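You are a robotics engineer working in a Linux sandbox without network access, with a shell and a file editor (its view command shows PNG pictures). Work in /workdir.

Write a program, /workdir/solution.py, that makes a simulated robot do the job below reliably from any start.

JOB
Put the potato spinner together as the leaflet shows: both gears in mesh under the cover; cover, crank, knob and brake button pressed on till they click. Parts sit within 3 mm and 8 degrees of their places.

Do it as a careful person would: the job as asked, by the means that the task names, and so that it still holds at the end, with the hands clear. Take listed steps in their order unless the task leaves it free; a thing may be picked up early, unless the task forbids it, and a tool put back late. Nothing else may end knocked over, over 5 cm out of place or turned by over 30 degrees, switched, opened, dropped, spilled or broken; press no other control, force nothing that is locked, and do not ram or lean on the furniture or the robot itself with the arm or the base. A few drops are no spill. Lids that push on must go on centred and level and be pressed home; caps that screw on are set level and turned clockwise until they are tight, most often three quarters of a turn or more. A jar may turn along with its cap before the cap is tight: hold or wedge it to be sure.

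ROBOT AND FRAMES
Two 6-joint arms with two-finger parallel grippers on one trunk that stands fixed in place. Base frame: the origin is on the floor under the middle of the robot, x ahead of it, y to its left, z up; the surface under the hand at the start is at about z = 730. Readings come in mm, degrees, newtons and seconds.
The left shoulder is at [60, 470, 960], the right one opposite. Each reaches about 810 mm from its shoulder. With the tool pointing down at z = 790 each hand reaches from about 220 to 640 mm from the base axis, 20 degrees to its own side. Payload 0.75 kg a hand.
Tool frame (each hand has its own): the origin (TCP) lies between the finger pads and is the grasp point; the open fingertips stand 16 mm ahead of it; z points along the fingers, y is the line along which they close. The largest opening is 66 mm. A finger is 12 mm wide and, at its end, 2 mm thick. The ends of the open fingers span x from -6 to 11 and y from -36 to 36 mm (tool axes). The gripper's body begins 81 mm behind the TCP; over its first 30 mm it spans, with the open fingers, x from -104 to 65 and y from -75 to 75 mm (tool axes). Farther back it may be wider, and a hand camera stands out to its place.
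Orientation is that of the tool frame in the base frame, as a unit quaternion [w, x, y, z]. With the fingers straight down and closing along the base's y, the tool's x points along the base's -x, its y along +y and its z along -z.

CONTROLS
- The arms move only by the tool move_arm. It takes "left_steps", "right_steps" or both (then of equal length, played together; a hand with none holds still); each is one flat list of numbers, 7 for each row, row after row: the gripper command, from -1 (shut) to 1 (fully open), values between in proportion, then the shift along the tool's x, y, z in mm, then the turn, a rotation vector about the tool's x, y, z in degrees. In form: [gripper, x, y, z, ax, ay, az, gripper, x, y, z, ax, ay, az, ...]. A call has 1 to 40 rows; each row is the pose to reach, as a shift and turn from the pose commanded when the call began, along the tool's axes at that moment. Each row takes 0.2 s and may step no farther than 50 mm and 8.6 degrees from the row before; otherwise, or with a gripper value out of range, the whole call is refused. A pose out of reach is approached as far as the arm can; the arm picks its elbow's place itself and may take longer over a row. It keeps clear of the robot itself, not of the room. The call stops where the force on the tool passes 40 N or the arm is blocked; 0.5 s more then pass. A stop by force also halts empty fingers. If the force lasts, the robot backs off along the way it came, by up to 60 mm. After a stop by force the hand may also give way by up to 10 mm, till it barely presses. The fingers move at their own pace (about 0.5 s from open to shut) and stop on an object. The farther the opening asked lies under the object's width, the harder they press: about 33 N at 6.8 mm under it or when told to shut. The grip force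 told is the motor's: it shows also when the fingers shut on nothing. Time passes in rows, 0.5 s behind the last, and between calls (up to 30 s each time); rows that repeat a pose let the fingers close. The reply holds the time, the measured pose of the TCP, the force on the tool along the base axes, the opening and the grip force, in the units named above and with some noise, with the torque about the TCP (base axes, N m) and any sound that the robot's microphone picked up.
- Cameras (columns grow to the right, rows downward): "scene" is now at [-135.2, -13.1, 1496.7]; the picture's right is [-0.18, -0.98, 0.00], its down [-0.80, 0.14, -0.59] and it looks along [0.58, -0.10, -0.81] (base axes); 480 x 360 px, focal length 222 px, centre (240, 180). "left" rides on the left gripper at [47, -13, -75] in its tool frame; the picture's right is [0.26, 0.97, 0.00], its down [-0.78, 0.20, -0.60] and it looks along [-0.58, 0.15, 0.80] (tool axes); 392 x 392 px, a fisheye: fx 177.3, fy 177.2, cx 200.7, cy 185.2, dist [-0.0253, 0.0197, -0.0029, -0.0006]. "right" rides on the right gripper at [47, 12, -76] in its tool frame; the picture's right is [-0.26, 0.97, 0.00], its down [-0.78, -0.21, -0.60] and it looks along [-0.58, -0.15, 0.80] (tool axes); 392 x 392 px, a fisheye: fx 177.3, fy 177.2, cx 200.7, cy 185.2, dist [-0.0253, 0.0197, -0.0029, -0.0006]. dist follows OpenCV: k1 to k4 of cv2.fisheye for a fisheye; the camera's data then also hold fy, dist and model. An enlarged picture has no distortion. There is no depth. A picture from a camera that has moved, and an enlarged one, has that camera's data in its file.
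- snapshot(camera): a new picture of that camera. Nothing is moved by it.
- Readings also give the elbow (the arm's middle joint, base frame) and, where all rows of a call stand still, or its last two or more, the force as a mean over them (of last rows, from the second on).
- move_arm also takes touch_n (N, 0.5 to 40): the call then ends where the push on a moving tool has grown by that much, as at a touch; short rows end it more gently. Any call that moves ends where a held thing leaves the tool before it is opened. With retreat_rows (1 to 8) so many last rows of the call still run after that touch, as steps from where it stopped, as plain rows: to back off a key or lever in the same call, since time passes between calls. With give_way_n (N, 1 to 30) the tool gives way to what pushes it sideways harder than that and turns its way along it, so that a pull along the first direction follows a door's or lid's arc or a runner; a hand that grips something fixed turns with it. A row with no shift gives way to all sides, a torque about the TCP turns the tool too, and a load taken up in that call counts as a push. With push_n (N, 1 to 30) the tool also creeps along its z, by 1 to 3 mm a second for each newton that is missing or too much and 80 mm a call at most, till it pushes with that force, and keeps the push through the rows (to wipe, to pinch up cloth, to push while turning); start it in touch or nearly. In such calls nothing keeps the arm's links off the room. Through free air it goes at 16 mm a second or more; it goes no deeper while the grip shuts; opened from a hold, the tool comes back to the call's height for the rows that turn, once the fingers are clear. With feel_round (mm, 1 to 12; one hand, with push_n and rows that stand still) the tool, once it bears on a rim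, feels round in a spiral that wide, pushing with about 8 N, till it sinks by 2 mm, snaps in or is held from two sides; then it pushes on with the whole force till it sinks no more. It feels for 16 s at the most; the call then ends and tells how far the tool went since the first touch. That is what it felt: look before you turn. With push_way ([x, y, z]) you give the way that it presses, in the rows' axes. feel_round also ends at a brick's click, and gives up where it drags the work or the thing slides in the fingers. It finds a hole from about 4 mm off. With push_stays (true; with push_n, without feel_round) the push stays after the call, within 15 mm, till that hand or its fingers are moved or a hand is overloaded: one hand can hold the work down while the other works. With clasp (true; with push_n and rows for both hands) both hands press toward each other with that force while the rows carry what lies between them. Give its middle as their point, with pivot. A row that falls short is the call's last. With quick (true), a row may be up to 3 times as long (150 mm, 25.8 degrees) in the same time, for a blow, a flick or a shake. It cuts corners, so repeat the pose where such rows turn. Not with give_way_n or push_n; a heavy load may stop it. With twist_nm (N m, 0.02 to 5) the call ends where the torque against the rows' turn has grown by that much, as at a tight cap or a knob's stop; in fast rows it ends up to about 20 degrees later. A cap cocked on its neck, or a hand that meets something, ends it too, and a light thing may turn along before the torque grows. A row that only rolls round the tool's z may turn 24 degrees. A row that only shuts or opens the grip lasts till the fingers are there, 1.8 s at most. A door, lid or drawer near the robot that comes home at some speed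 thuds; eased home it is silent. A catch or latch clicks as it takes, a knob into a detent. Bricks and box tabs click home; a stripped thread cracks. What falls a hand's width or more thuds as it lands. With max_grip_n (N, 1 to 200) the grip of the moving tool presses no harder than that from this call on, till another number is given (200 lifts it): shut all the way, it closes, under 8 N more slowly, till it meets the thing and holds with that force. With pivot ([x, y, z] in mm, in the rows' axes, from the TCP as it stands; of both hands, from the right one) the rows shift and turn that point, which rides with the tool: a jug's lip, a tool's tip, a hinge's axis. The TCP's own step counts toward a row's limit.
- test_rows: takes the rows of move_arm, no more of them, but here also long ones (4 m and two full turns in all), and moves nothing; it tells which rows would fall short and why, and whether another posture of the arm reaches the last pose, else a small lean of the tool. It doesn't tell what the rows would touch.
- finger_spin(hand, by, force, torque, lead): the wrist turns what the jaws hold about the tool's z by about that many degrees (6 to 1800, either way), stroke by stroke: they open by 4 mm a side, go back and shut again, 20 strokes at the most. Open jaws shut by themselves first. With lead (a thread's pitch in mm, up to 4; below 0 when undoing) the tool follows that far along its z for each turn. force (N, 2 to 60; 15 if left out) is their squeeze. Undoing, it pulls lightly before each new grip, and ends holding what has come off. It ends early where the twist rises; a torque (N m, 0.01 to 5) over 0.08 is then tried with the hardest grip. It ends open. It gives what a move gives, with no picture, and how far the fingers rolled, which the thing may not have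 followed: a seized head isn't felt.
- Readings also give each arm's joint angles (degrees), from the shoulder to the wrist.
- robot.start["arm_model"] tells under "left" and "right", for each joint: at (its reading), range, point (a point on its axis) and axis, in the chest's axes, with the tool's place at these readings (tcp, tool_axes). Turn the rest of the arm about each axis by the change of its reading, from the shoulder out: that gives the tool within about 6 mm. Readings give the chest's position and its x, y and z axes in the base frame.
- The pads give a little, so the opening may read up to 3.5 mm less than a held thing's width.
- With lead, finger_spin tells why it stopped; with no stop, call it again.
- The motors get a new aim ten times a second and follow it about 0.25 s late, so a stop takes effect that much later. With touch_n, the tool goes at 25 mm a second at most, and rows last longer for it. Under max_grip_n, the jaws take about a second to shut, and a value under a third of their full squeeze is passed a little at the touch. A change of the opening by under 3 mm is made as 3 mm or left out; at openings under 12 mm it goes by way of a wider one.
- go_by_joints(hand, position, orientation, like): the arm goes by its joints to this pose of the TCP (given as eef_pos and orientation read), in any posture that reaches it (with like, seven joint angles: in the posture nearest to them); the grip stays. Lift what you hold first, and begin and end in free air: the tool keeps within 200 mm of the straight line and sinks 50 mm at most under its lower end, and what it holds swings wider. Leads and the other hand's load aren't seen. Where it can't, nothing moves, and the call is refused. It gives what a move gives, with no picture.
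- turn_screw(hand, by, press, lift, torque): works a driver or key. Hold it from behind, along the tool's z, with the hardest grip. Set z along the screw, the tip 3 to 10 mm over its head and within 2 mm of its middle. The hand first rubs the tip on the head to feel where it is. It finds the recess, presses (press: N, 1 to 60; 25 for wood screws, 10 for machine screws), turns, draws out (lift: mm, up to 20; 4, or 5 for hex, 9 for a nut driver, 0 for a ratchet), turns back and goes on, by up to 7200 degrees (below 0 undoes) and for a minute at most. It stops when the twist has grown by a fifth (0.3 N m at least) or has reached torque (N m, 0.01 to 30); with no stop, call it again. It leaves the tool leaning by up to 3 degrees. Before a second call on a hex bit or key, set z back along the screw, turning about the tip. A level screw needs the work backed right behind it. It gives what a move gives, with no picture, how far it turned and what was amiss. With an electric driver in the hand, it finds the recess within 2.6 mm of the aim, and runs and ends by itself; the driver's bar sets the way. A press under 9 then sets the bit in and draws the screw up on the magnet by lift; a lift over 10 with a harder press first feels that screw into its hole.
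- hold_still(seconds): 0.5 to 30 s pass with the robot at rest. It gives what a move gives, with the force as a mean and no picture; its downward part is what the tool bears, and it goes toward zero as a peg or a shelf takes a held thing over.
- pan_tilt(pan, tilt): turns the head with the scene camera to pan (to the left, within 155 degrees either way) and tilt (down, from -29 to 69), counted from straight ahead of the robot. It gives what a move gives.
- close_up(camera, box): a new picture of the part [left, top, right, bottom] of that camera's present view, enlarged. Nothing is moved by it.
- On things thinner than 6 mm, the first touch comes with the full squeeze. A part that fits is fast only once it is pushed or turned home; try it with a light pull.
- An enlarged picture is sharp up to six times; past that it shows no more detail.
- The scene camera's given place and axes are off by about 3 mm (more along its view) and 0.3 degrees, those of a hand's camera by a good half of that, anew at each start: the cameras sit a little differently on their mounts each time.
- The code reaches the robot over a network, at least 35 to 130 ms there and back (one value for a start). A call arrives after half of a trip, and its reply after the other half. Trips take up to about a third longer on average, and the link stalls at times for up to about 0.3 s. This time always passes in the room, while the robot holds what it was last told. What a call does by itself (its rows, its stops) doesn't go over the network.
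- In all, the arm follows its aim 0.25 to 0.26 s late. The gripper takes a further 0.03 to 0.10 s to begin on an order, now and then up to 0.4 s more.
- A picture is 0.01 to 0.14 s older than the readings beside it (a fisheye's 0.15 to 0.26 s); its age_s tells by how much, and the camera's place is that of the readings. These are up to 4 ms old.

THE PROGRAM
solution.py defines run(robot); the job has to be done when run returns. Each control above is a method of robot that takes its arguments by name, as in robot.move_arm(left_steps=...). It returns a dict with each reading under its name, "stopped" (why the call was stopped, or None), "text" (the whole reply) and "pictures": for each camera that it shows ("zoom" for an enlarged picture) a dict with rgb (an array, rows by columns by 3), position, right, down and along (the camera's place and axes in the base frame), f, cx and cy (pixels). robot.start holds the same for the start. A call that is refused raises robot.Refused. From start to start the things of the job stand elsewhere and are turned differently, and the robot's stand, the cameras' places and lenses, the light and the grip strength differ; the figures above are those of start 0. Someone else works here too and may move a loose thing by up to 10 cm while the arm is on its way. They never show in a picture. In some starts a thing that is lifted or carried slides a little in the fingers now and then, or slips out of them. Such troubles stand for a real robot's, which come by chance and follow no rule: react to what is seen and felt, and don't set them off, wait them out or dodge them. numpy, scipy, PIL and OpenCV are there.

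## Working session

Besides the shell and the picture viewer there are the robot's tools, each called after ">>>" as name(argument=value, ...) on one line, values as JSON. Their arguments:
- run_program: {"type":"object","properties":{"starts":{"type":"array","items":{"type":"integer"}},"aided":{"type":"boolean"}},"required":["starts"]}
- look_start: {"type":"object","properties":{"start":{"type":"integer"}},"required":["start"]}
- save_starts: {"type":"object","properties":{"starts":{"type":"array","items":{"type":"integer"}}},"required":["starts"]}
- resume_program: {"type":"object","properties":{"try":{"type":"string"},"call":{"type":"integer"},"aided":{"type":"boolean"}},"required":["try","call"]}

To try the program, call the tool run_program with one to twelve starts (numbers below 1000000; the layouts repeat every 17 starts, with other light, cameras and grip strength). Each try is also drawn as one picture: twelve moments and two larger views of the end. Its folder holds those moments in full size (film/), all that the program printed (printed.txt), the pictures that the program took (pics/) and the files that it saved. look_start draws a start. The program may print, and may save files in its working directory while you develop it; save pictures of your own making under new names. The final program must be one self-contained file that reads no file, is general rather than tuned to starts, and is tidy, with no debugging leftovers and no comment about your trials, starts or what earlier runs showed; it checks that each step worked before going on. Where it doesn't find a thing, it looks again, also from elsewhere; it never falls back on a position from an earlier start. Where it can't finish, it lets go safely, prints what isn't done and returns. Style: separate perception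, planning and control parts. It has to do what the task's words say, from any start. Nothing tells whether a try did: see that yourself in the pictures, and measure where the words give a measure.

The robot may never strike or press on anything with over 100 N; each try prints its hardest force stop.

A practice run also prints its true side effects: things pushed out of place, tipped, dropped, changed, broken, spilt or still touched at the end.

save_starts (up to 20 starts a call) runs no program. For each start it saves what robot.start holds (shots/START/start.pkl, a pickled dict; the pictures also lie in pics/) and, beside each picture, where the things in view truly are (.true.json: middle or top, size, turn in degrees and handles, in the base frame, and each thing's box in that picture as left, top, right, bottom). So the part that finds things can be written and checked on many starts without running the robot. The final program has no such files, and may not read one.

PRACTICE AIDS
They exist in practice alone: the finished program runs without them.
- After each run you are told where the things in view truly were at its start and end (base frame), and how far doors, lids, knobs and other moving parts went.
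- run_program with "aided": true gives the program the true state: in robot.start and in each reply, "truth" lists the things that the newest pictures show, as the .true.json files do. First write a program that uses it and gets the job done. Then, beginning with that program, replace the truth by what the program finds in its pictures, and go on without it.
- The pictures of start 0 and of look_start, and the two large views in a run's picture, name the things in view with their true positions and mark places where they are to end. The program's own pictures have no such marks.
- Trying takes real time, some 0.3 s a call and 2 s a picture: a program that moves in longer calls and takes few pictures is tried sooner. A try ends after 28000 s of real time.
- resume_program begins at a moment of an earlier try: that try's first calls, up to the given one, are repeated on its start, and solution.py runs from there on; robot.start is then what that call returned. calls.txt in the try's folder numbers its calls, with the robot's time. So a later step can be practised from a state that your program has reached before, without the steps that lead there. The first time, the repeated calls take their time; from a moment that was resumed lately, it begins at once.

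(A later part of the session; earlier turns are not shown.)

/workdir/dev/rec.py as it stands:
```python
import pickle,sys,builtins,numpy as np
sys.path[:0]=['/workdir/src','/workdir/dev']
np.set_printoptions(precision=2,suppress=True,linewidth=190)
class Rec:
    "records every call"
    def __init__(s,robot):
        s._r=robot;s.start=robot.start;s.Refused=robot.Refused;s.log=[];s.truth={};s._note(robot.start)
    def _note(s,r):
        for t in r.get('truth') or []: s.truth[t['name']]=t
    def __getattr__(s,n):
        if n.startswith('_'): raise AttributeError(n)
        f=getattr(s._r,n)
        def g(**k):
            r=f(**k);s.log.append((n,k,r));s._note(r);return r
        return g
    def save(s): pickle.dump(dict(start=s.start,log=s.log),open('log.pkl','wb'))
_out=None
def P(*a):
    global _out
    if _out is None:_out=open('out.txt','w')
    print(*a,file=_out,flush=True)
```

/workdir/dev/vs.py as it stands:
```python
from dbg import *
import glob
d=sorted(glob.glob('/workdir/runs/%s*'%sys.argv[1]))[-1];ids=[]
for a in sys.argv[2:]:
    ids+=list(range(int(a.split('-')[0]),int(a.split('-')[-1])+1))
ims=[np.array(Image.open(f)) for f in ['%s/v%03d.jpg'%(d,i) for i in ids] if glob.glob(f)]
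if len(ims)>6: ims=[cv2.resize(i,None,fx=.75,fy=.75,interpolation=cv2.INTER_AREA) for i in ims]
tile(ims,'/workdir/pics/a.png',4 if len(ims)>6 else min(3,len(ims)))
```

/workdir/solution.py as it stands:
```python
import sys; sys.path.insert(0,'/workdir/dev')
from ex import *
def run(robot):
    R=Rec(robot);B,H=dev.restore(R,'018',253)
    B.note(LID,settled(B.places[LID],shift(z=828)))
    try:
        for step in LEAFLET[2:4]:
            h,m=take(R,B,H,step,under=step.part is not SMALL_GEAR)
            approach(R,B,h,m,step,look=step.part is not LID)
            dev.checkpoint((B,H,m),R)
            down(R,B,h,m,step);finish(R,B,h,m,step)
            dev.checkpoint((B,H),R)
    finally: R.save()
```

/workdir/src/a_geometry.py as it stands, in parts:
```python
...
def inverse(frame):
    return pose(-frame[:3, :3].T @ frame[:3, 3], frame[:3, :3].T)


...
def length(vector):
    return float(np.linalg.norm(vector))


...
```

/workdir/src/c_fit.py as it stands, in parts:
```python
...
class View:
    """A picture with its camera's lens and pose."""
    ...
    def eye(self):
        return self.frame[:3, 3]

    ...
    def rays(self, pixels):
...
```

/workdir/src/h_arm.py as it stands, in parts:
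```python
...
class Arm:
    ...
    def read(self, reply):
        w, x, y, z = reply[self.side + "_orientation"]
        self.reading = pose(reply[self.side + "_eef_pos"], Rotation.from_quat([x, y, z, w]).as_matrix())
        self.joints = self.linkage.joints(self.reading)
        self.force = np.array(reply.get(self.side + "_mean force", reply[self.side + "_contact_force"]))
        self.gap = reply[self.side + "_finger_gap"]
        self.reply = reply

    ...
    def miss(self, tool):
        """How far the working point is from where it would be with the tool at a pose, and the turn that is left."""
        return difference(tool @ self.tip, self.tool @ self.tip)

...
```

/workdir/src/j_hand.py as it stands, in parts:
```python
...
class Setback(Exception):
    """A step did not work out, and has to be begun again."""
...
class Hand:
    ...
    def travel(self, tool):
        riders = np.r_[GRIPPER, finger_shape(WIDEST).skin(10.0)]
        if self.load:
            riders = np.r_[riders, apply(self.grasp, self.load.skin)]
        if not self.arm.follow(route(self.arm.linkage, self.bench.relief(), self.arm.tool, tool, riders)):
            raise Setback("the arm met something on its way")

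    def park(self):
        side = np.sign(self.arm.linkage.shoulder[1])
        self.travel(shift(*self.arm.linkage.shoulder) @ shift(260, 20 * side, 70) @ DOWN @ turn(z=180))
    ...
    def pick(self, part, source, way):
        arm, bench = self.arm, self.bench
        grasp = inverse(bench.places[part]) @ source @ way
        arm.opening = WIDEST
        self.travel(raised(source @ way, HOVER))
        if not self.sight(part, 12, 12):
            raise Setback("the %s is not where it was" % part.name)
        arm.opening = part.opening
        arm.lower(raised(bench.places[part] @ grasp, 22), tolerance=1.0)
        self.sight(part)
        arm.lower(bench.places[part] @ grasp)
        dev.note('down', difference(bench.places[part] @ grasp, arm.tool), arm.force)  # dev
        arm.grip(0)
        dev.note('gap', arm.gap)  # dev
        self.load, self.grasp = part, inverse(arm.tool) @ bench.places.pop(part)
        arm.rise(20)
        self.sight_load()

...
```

View /workdir/pics/a.png

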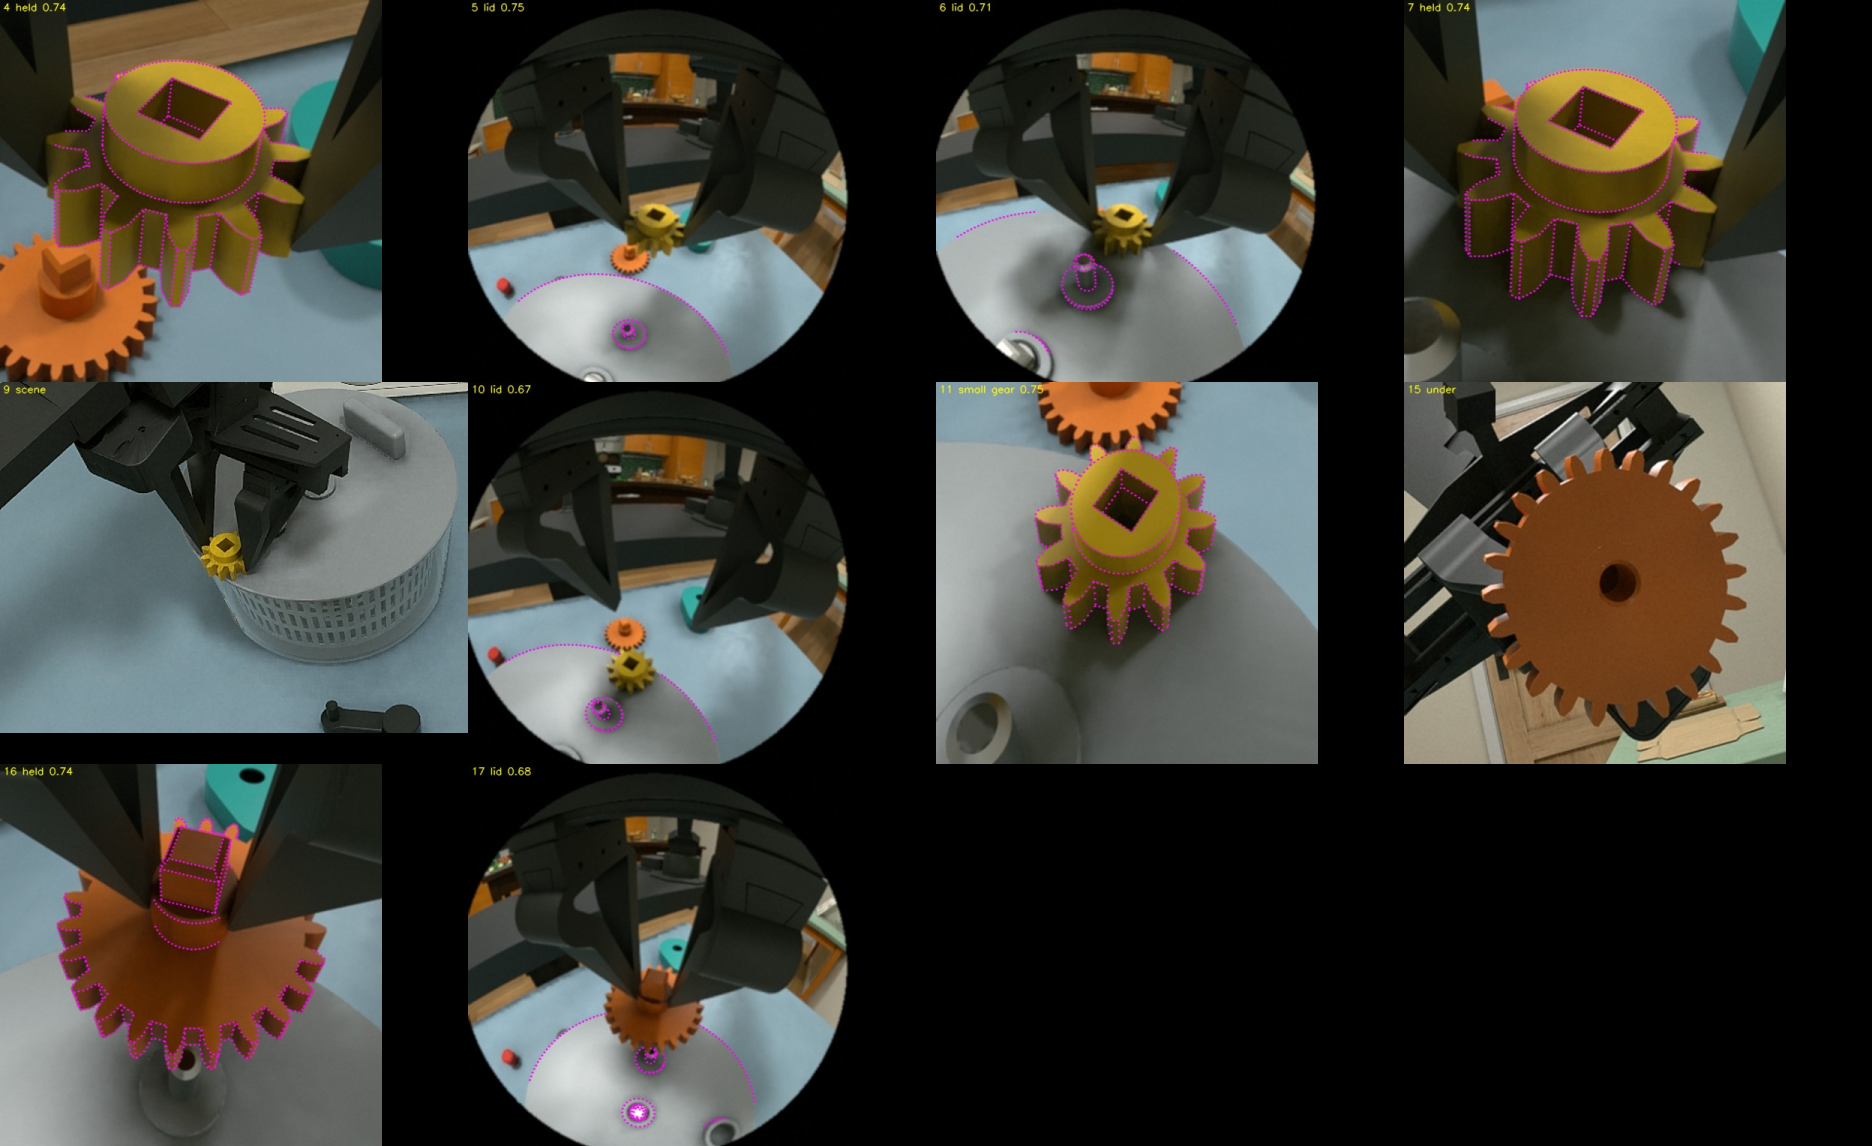

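```bash
cd /workdir && python - <<'E'
s=open('/workdir/src/j_hand.py').read()
s=s.replace("        grasp = inverse(bench.places[part]) @ source @ way\n","        twin = inverse(bench.places[part]) @ source\n        grasp = twin @ way\n")
s=s.replace("inverse(arm.tool) @ bench.places.pop(part)\n","inverse(arm.tool) @ bench.places.pop(part) @ twin\n")
s=s.replace('''            raise Setback("the arm met something on its way")
''','''            raise Setback("the arm met something on its way")
        if length(self.arm.miss(tool)[:3]) > 30:
            raise Setback("the arm fell short")
''')
open('/workdir/src/j_hand.py','w').write(s)
E
sed -i 's/under=step.part is not SMALL_GEAR/under=step.part not in(SMALL_GEAR,LARGE_GEAR)/; s/LEAFLET\[2:4\]/LEAFLET[2:5]/' solution.py
```

```text
(no output)
```

>>> resume_program(try="runs/018_start0", call=253, aided=true)

```text
start 0: the program ran to its end; ended at 722 s after 258 calls; force stops 0; side effects: none; picture: runs/020_start0/film.png
truly, at the start (base frame, mm): spinner bowl middle [490.0, 43.0, 777.0], turned -91.0 degrees; spinner basket middle [523.0, 249.0, 782.0], turned 83.0 degrees; spinner lid middle [472.0, -266.0, 749.0], turned -7.0 degrees; small gear middle [261.0, -9.0, 738.0], turned 25.0 degrees; large gear middle [300.0, 86.0, 747.0], turned -168.0 degrees; gear cover middle [292.0, 229.0, 742.0], turned 146.0 degrees; spinner crank middle [327.0, -10.0, 744.0], turned 74.0 degrees; crank knob middle [297.0, -224.0, 743.0], turned 121.0 degrees; brake button middle [309.0, -133.0, 742.0], turned -158.0 degrees; yellow silk gerbera middle [335.0, -512.0, 759.0], turned 106.0 degrees
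truly, at the end (base frame, mm): spinner bowl middle [463.0, 0.0, 777.0], turned -7.0 degrees; spinner basket middle [464.0, 1.0, 793.0], turned -52.0 degrees; spinner lid middle [465.0, 1.0, 835.0], turned 128.0 degrees; small gear middle [465.0, 1.0, 840.0], turned 127.0 degrees; large gear middle [438.0, 37.0, 849.0], turned 126.0 degrees; gear cover middle [440.0, 30.0, 856.0], turned 127.0 degrees; spinner crank middle [327.0, -10.0, 744.0], turned 74.0 degrees; crank knob middle [297.0, -224.0, 743.0], turned 121.0 degrees; brake button middle [309.0, -133.0, 742.0], turned -158.0 degrees; yellow silk gerbera middle [335.0, -512.0, 759.0], turned 106.0 degrees; spinner leaflet middle [730.0, -78.0, 863.0], turned -94.0 degrees; yellow silk gerbera middle [445.0, -512.0, 759.0], turned 106.0 degrees; wooden flower rest middle [390.0, -542.0, 746.0], turned -90.0 degrees; yellow silk gerbera middle [280.0, -572.0, 759.0], turned -74.0 degrees; yellow silk gerbera middle [390.0, -572.0, 759.0], turned -74.0 degrees; yellow silk gerbera middle [500.0, -572.0, 759.0], turned -74.0 degrees
```

```bash
cd /workdir && cut -c1-150 runs/020_start0/out.txt | grep -v -- '->'
```

```text
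MOVE small gear left True 3.6 [263.1 -10.2 750.1] tilt [-14.8 -12.8] yaw 40.8 > [466.7   2.4 850.9] tilt [ 15.5 -12. ] yaw 142.1
261 l sight small gear v1 score 0.77 n 594 [262.6 -11.3 729.9] tilt [-0.3  0.1] yaw 25.4 d [ 1.3  0.5 -0.1 -0.1 -0.3 -0.4]
270 l sight small gear v2 score 0.73 n 870 [262.1 -10.5 729.3] tilt [-0.4 -0.2] yaw 25.6 d [-0.   0.8 -0.7  0.3 -0.1  0.2]
down [ 0.44 -0.66  2.65 -0.14 -0.18 -0.13] [-2.9  8.9  3.3]
gap 32.0
286 l held small gear v3 score 0.73 n 476 [262.4  -9.7 753.6] tilt [-0.8  0.2] yaw -154.6 d [-0.9  1.1 -0.2 -0.  -0.   0.1]
289 l held small gear v4 score 0.72 n 475 [463.6   0.6 899.6] tilt [0.3 0.2] yaw -53.5 d [-0.3  1.3  0.3  0.1 -0.1 -0. ]
290 l sight lid v5 score 0.71 n 193 [465.8   2.5 826.2] tilt [-0.  -0.1] yaw 129.3 d [-2.5  2.1 -1.8  0.1 -0.   1. ]
298 l sight lid v6 score 0.70 n 290 [465.2   2.  826.4] tilt [-0.2 -0.1] yaw 128.9 d [-0.7 -0.4  0.   0.  -0.2 -0.4]
299 l held small gear v7 score 0.71 n 468 [466.3   3.1 852.7] tilt [-0.3  0.6] yaw -51.7 d [-0.  -0.3 -0.6 -0.3 -0.1 -0.2]
== checkpoint 299 
   miss [ -0.1  -0.8 -18.7   0.4  -0.   -0.3] F [-2.  3.  2.]
   miss [  0.2  -1.3 -15.3   0.2  -0.2  -0.4] F [-2.  4.  2.]
   miss [  0.8  -0.5 -11.5   0.1  -0.3  -0.3] F [-4.  5.  1.]
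   miss [ 0.7  0.2 -9.9  0.2 -0.2 -0.2] F [-3.  4.  2.]
   miss [ 0.3  1.  -9.1  0.4 -0.1 -0.2] F [-1.  0.  2.]
   miss [ 0.2  1.  -7.5  0.5 -0.  -0.2] F [ 1. -2.  3.]
   miss [ 0.3  1.  -4.   0.5 -0.1 -0.2] F [-2.  1.  2.]
   miss [-0.4  1.1 -2.8  0.5 -0.  -0.2] F [ 0. -2.  3.]
   miss [-1.   1.6 -2.7  0.8  0.1 -0.1] F [ 1. -5.  7.]
   miss [-0.9  1.7 -2.7  0.5  0.4 -0.1] F [ 2. -3.  7.]
   miss [-1.   1.8 -2.7  0.8  0.5 -0.1] F [ 3. -5. 11.]
311 l held small gear v8 score 0.73 n 472 [466.1   0.9 832.2] tilt [-0.6  0.4] yaw -51.9 d [-0.2  0.1  0.2  0.4 -0.1  0.2]
v9
323 l sight lid v10 score 0.74 n 258 [465.7   1.4 826.9] tilt [-0.1  0.1] yaw 129.5 d [ 0.5 -0.6  0.3 -0.2  0.1  0.5]
324 l sight small gear v11 score 0.76 n 842 [463.8   2.2 832.6] tilt [ 0.4 -0.2] yaw 128.9 d [-2.2  1.1  3.2  0.1  0.2  0.8]
REL [ 1.6  1.5 92.6] tilt [-0.3  0.1] yaw 0.5
   truth spinner bowl [463.0, 0.0, 777.0] yaw -7.0 tilt 0 [730.0, 824.0]
   truth spinner basket [463.0, 1.0, 793.0] yaw -52.0 tilt 0 [741.0, 845.0]
   truth spinner lid [464.0, 1.0, 835.0] yaw 128.0 tilt 0 [816.0, 854.0]
   truth small gear [464.0, 1.0, 840.0] yaw 128.0 tilt 0 [832.0, 848.0]
== checkpoint 324 
MOVE large gear left True 0.3 [299.3  85.3 759.6] tilt [9.7 2.2] yaw -167.5 > [436.3  37.  859.9] tilt [ 6.3 -7.7] yaw 129.6
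326 l sight large gear v12 score 0.78 n 681 [300.5  82.7 729.4] tilt [-0.   0.1] yaw -167.1 d [ 0.8 -2.7 -0.6 -0.1 -0.   0.4]
337 l sight large gear v13 score 0.78 n 901 [300.6  82.6 728.9] tilt [ 0. -0.] yaw -167.1 d [ 0.2 -0.3 -0.5  0.1  0.   0. ]
down [ 0.6  -0.32 -0.05  0.09  0.23 -0.35] [0.8 0.6 3.1]
gap 18.0
350 l held large gear v14 score 0.74 n 397 [299.4  83.5 750.5] tilt [ 0.1 -0. ] yaw 12.7 d [ 0.1  0.3 -0.2  0.1 -0.2 -0.1]
352 l held large gear v15 score 0.71 n 392 [434.   32.2 904.2] tilt [-0.5  0.9] yaw -50.6 d [-0.9 -0.2 -0.1  0.1  0.2  0.1]
353 l sight lid v16 score 0.71 n 241 [466.    2.3 827.3] tilt [0.5 0.5] yaw 129.7 d [ 0.3  0.9  0.3 -0.5  0.5  0.2]
361 l sight lid v17 score 0.79 n 182 [466.5   2.1 826.7] tilt [1.  1.6] yaw 128.0 d [ 0.5 -0.1 -0.6 -1.1  0.5 -1.7]
362 l held large gear v18 score 0.74 n 383 [437.   36.9 859.5] tilt [-0.4  0. ] yaw -50.2 d [-0.1 -0.2 -0.2  0.1 -0.  -0. ]
== checkpoint 362 
   miss [  2.9   1.8 -25.4   0.   -0.   -0.6] F [ 2. -2.  2.]
   miss [  0.3   0.1 -23.9   0.2  -0.1  -0.6] F [-1.  1.  2.]
   miss [  0.2  -0.1 -21.6   0.1  -0.2  -0.6] F [-2.  1.  2.]
   miss [ -0.4   0.8 -19.8   0.2  -0.1  -0.6] F [-3.  3.  2.]
   miss [ -0.5   1.  -19.6   0.2  -0.1  -0.6] F [-2.  1.  6.]
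   miss [  0.5   0.7 -14.9   0.3   0.1  -0.1] F [-1. -0.  2.]
   miss [  0.2   1.  -13.    0.3   0.1  -0.1] F [-0. -1.  2.]
   miss [  0.4   1.  -10.1   0.3   0.1  -0.1] F [-0. -2.  3.]
   miss [ 0.8  0.1 -7.3  0.3  0.1 -0. ] F [ 0. -2.  3.]
   miss [ 0.6  0.1 -6.1  0.3  0.2  0.1] F [-2. -0.  2.]
   miss [ 0.6  0.6 -3.5  0.3  0.2  0.1] F [ 0. -1.  3.]
   miss [ 0.4  0.5 -1.7  0.3  0.2  0.1] F [-1. -2.  6.]
   miss [ 0.3  0.8 -1.7  0.4  0.2  0.1] F [-6.  6.  5.]
   miss [ 0.1  0.8 -1.6  0.3  0.2  0.1] F [-6.  5.  8.]
377 l held large gear v19 score 0.76 n 394 [438.4  37.6 831.5] tilt [-0.2  0.4] yaw -52.1 d [ 0.   0.1  0.2 -0.1 -0.   0. ]
v20
388 l sight lid v21 score 0.72 n 338 [467.    2.3 827.3] tilt [0.3 0.7] yaw 128.6 d [ 0.5  0.1  0.5  0.9 -0.6  0.7]
389 l sight large gear v22 score 0.78 n 894 [438.   37.7 831.8] tilt [-0.1  0. ] yaw 127.1 d [-0.2  0.1  2.2  1.5 -1.1 -0.8]
REL [45.7  0.6  4.7] tilt [-0.2  0.7] yaw -1.4
   truth spinner bowl [463.0, 0.0, 777.0] yaw -7.0 tilt 0 [730.0, 824.0]
   truth spinner basket [464.0, 1.0, 793.0] yaw -52.0 tilt 1 [740.0, 846.0]
   truth spinner lid [465.0, 1.0, 835.0] yaw 128.0 tilt 0 [816.0, 854.0]
   truth small gear [465.0, 1.0, 840.0] yaw 127.0 tilt 0 [832.0, 848.0]
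   truth large gear [438.0, 37.0, 849.0] yaw 126.0 tilt 0 [832.0, 866.0]
== checkpoint 389 
MOVE cover left False 3.8 [320.7 208.7 756. ] tilt [ 0. -0.] yaw 147.2 > [279.  126.7 756. ] tilt [-0. -0.] yaw 15.0
391 l sight cover v23 score 0.84 n 123 [279.1 234.9 728.4] tilt [0.8 0.2] yaw 146.8 d [-1.7  0.5 -1.6 -0.2  0.8 -0.4]
400 l sight cover v24 score 0.85 n 115 [279.2 234.1 728.5] tilt [1.2 0.5] yaw 146.9 d [-0.  -0.6 -0.  -0.3  0.4  0.1]
down [-0.65  0.56 -0.44 -0.34  0.33 -0.11] [-3.7  3.1  3.1]
gap 50.4
413 l held cover v25 score 0.66 n 126 [281.4 234.1 749.4] tilt [2.  2.3] yaw 146.4 d [ 1.2 -0.4 -1.6 -1.6  0.9 -0.5]
416 l held cover v26 score 0.62 n 124 [323.1 141.3 766. ] tilt [0.1 0.4] yaw 15.4 d [-1.8 -0.1  0.2 -0.2  0.3  0.2]
[324.8 138.4 727.6] tilt [ 0.  -0.3] yaw 15.3
MOVE cover left True 1.2 [282.7 126.9 757.6] tilt [-18.9  -5.2] yaw 15.3 > [465.7   3.9 854.6] tilt [ 12.2 -15.3] yaw 128.5
430 l sight cover v27 score 0.85 n 86 [325.1 138.6 728.7] tilt [-0.   0.1] yaw 15.8 d [ 0.2  0.2 -1.3 -0.1 -0.   0.5]
439 l sight cover v28 score 0.81 n 122 [325.5 139.  728.8] tilt [-0.3  0.2] yaw 16.0 d [ 0.5  0.4  0.  -0.1 -0.2  0.2]
down [-0.11  0.17  0.86  0.02  0.18  0.1 ] [0.  0.1 2.7]
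gap 51.8
454 l held cover v29 score 0.53 n 131 [323.4 141.  747.1] tilt [ 3.1 -1.8] yaw 15.4 d [-0.5 -0.4 -2.9  1.7  3.1 -0.6]
underside v30 [ 373.6   51.  1003.8] tilt [-13.1  55.7] yaw -161.9
471 l held cover v31 score 0.40 n 121 [439.3  40.8 884.3] tilt [ 3.8 -2.1] yaw 128.2 d [-1.4  4.  -4.   2.1  3.9  0.6]
472 l sight lid v32 score 0.57 n 67 [466.2   2.8 826.9] tilt [0.  0.4] yaw 128.4 d [-0.7  0.5 -0.4  0.3 -0.3 -0.1]
483 l sight lid v33 score 0.57 n 201 [466.3   2.3 826.6] tilt [0.1 0.3] yaw 127.8 d [ 0.1 -0.5 -0.4  0.1  0.1 -0.6]
484 l held cover v34 score 0.38 n 120 [436.7  38.8 852.4] tilt [-0.5 -0.5] yaw 128.9 d [-0.9 -0.   1.3  0.5 -0.5  0.4]
== checkpoint 484 
   miss [ -0.7  -1.1 -25.5  -0.1   0.6  -0.7] F [ 4. -6.  1.]
   miss [ -0.3  -1.  -25.2   0.2   0.2  -0.6] F [-2.  1. -0.]
   miss [ -1.1   0.2 -24.9   0.4   0.4  -0.4] F [ 3. -4.  1.]
   miss [ -1.8   0.5 -24.5   0.5   0.6  -0.3] F [ 2. -4.  2.]
   miss [ -0.7  -0.8 -23.5   0.2   0.3  -0.1] F [ 2. -1.  2.]
   miss [ -0.8  -0.6 -22.1   0.3   0.3  -0.1] F [ 0. -2.  4.]
   miss [ -0.7  -0.3 -20.    0.4   0.4  -0.1] F [ 1. -2.  2.]
   miss [ -0.8  -0.7 -17.2   0.2   0.4  -0. ] F [ 1. -1.  2.]
   miss [ -0.6  -0.8 -14.7   0.2   0.2   0.1] F [ 2. -1.  2.]
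   miss [ -0.9  -0.2 -13.6   0.3   0.4  -0. ] F [-2.  5.  5.]
   miss [ -1.6   0.8 -12.5   0.5   0.6   0. ] F [-0.  1.  5.]
   miss [ -1.4   0.9 -10.7   0.4   0.6   0. ] F [-2.  4.  4.]
   miss [ -1.8   1.8 -10.2   0.6   0.7  -0.1] F [-2.  5.  7.]
   miss [ -1.8   1.9 -10.    0.6   0.8  -0.1] F [ 2. -2.  9.]
499 l held cover v35 score 0.35 n 121 [438.7  37.5 839.8] tilt [-0.3 -4.3] yaw 128.9 d [-1.5  1.   3.2  4.9  0.5  1. ]
v36
510 l sight lid v37 score 0.65 n 341 [465.6   3.4 826.8] tilt [-0.5  0.9] yaw 127.7 d [-0.8  1.1  0.1 -0.7 -0.6 -0. ]
511 l sight cover v38 score 0.28 n 136 [439.7  30.7 827.2] tilt [-0.3  0.1] yaw 131.6 d [ 1.1 -7.   0.6  0.2 -0.4  2.9]
REL [43.6  0.5  0.4] tilt [-0.8 -0.1] yaw 1.0
   truth spinner bowl [463.0, 0.0, 777.0] yaw -7.0 tilt 0 [730.0, 824.0]
   truth spinner basket [464.0, 1.0, 793.0] yaw -52.0 tilt 0 [740.0, 846.0]
   truth spinner lid [465.0, 1.0, 835.0] yaw 128.0 tilt 0 [816.0, 854.0]
   truth small gear [465.0, 1.0, 840.0] yaw 127.0 tilt 0 [832.0, 848.0]
   truth large gear [438.0, 37.0, 849.0] yaw 126.0 tilt 0 [832.0, 866.0]
   truth gear cover [440.0, 30.0, 856.0] yaw 127.0 tilt 2 [842.0, 870.0]
== checkpoint 511 
```

```bash
cd /workdir/dev; python vs.py 020 9 17 20 24 25 29-31 33-36
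```

```text
(no output)
```

View /workdir/pics/a.png

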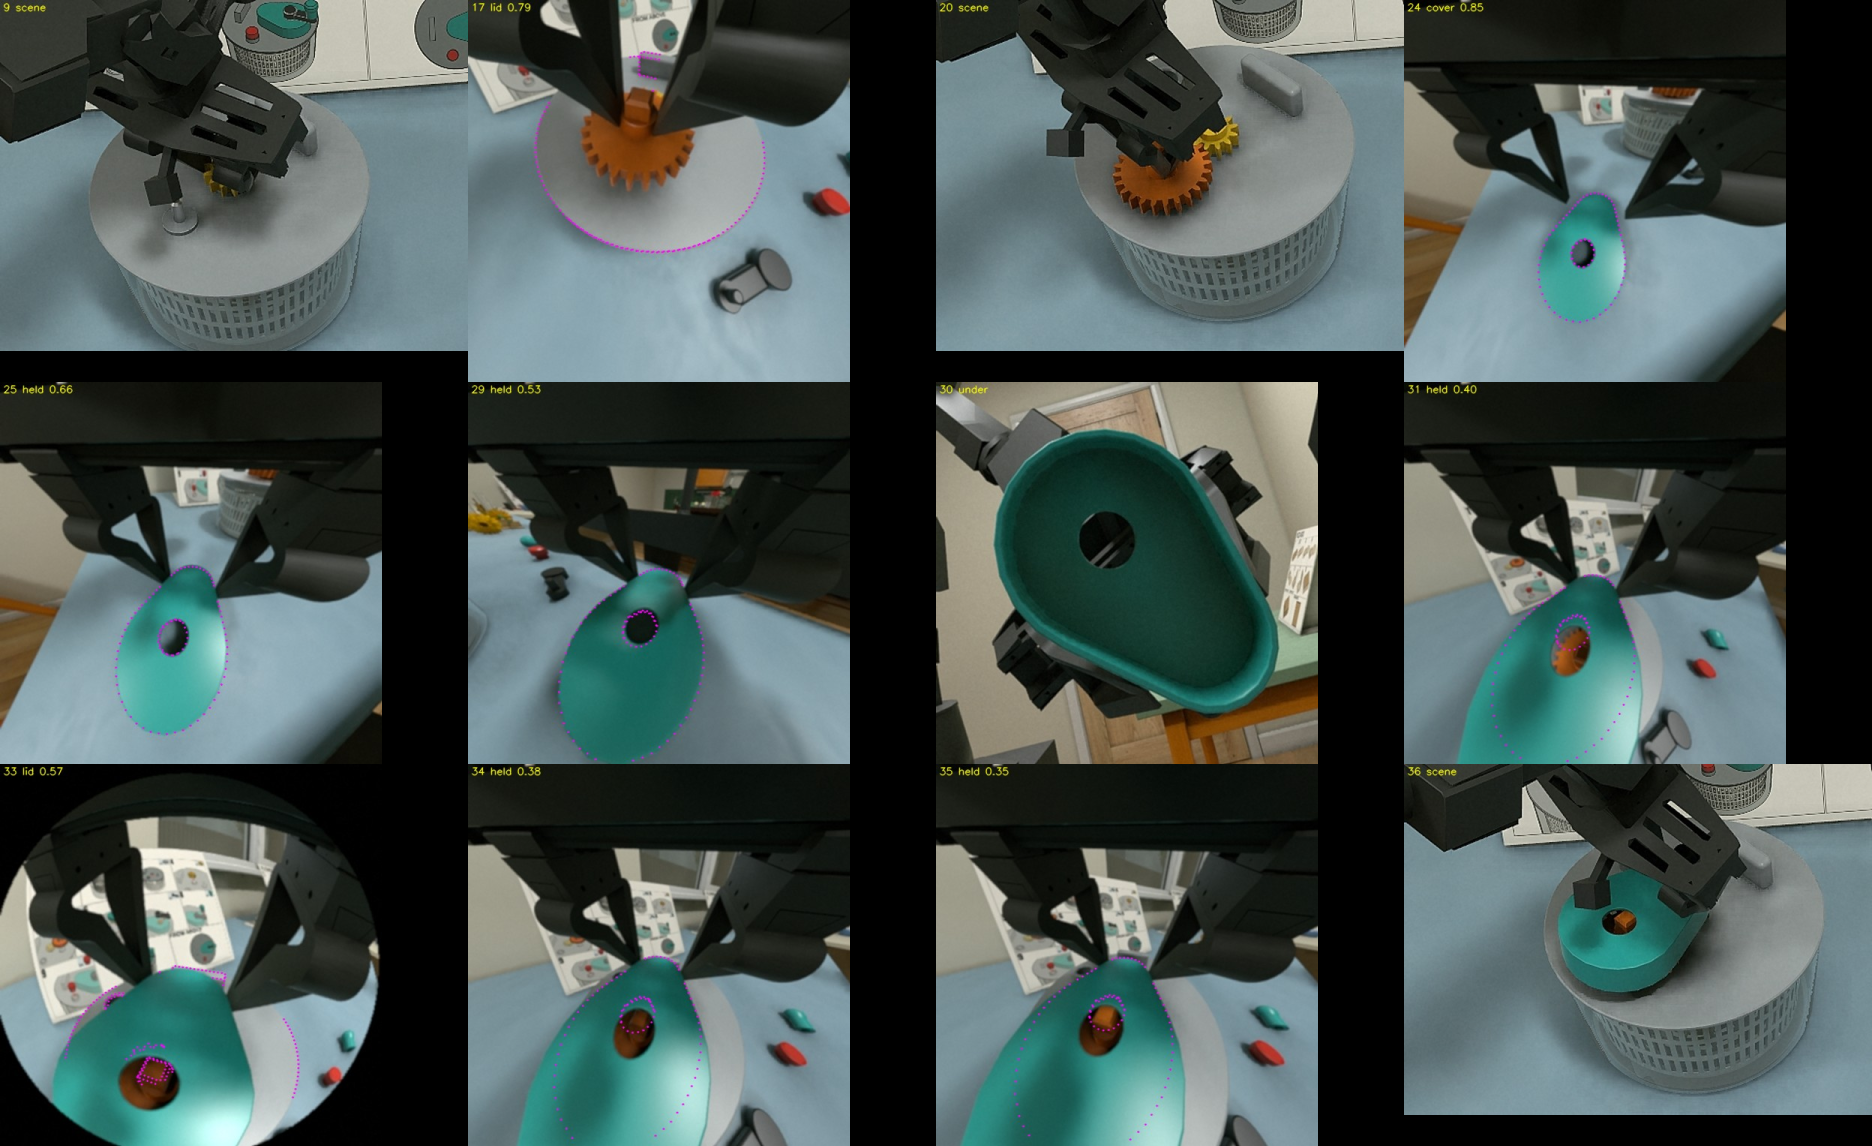

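```bash
cd /workdir/dev; python - <<'E'
from rec import *
d=pickle.load(open('/workdir/runs/020_start0/log.pkl','rb'))
o=[]
for i,(n,k,r) in enumerate(d['log']):
    if n=='move_arm' and (404<i+254<428 or 444<i+254<501):o.append('%d:%.0fs %.1f'%(i+254,r['time_s'],r['left_finger_gap']))
print(' | '.join(o))
E
```

```text
405:575s 65.9 | 406:576s 65.9 | 407:578s 50.4 | 408:578s 50.4 | 409:579s 50.4 | 410:580s 50.4 | 411:581s 50.4 | 412:582s 50.4 | 414:587s 50.4 | 415:590s 50.4 | 417:591s 50.4 | 418:592s 50.4 | 419:593s 50.4 | 420:594s 50.4 | 421:595s 50.4 | 422:597s 65.9 | 423:597s 65.9 | 424:598s 65.9 | 425:599s 65.9 | 426:600s 65.9 | 427:601s 65.9 | 445:620s 65.9 | 446:620s 65.9 | 447:622s 51.8 | 448:623s 51.8 | 449:624s 51.8 | 450:624s 51.8 | 451:625s 51.8 | 452:626s 51.8 | 453:628s 51.8 | 455:629s 51.8 | 456:634s 50.8 | 457:638s 50.8 | 458:640s 50.8 | 459:645s 50.8 | 460:650s 50.8 | 461:654s 50.8 | 463:659s 50.8 | 464:664s 50.8 | 465:668s 50.8 | 466:673s 50.8 | 467:677s 50.8 | 468:680s 50.8 | 469:685s 44.6 | 470:687s 44.3 | 473:689s 44.3 | 474:690s 44.3 | 475:692s 44.3 | 476:692s 44.3 | 477:693s 44.3 | 478:694s 44.3 | 479:695s 44.3 | 480:696s 44.3 | 481:697s 44.3 | 482:698s 45.7 | 485:700s 46.4 | 486:701s 46.4 | 487:702s 46.4 | 488:703s 46.4 | 489:704s 46.4 | 490:705s 46.4 | 491:706s 46.4 | 492:706s 46.4 | 493:708s 46.4 | 494:708s 46.4 | 495:709s 46.4 | 496:710s 46.4 | 497:711s 46.4 | 498:712s 46.4
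```

```bash
cd /workdir/dev; python - <<'E'
from dbg import *
d=pickle.load(open('/workdir/runs/020_start0/log.pkl','rb'))
lens={}
for n,k,r in d['log']:
    if n=='snapshot':lens[k['camera']]=View(r['pictures'][k['camera']],np.eye(4))
c=0
for n,k,r in d['log']:
    if n=='close_up' and k['camera']=='left':
        p=r['pictures']['zoom'];b=np.array(k['box']);L=lens['left']
        t=np.linspace(0,1,9);bd=np.array([[b[0]+(b[2]-b[0])*u,b[1]+(b[3]-b[1])*v] for u in t for v in t])-.5
        ry=L.rays(bd);fl=ry[:,:2]/ry[:,2:]
        print(b.round(0),p['rgb'].shape,'f %.0f'%p['f'],'pin',((np.array([0,0,392,392])-[p['cx'],p['cy']]*2)/p['f']).round(2),'bbox',fl.min(0).round(2),fl.max(0).round(2));c+=1
        if c>13:break
E
```

```text
[159.  66. 240. 147.] (392, 392, 3) f 647 pin [-0.31 -0.82  0.29 -0.22] bbox [-0.29 -0.82] [ 0.27 -0.22]
[161.  91. 245. 175.] (392, 392, 3) f 712 pin [-0.26 -0.61  0.29 -0.06] bbox [-0.25 -0.61] [ 0.29 -0.06]
[159. 116. 242. 200.] (392, 392, 3) f 768 pin [-0.26 -0.42  0.25  0.09] bbox [-0.26 -0.42] [0.25 0.08]
[156. 115. 240. 199.] (392, 392, 3) f 766 pin [-0.27 -0.43  0.24  0.08] bbox [-0.27 -0.43] [0.24 0.08]
[ 98.   0. 326. 228.] (392, 392, 3) f 91 pin [-2.14 -2.14  2.15  2.15] bbox [-1.25 -2.67] [1.81 0.31]
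[157. 114. 242. 199.] (392, 392, 3) f 754 pin [-0.27 -0.44  0.25  0.08] bbox [-0.27 -0.43] [0.25 0.08]
[157. 114. 242. 198.] (392, 392, 3) f 759 pin [-0.27 -0.44  0.25  0.08] bbox [-0.27 -0.44] [0.25 0.08]
[162.  84. 240. 163.] (392, 392, 3) f 740 pin [-0.26 -0.66  0.27 -0.13] bbox [-0.25 -0.66] [ 0.26 -0.13]
[164.  50. 267. 153.] (392, 392, 3) f 460 pin [-0.31 -1.04  0.55 -0.18] bbox [-0.27 -1.04] [ 0.51 -0.18]
[143.  68. 264. 189.] (392, 392, 3) f 456 pin [-0.41 -0.84  0.45  0.02] bbox [-0.41 -0.84] [0.45 0.02]
[138.  80. 264. 206.] (392, 392, 3) f 455 pin [-0.43 -0.73  0.43  0.13] bbox [-0.43 -0.72] [0.43 0.12]
[138.  80. 264. 206.] (392, 392, 3) f 456 pin [-0.42 -0.73  0.43  0.13] bbox [-0.42 -0.72] [0.43 0.12]
[109.  30. 292. 213.] (392, 392, 3) f 234 pin [-0.84 -1.46  0.83  0.22] bbox [-0.84 -1.42] [0.83 0.18]
[ 85.  32. 301. 247.] (392, 392, 3) f 187 pin [-1.16 -1.6   0.94  0.5 ] bbox [-1.16 -1.54] [0.93 0.44]
```

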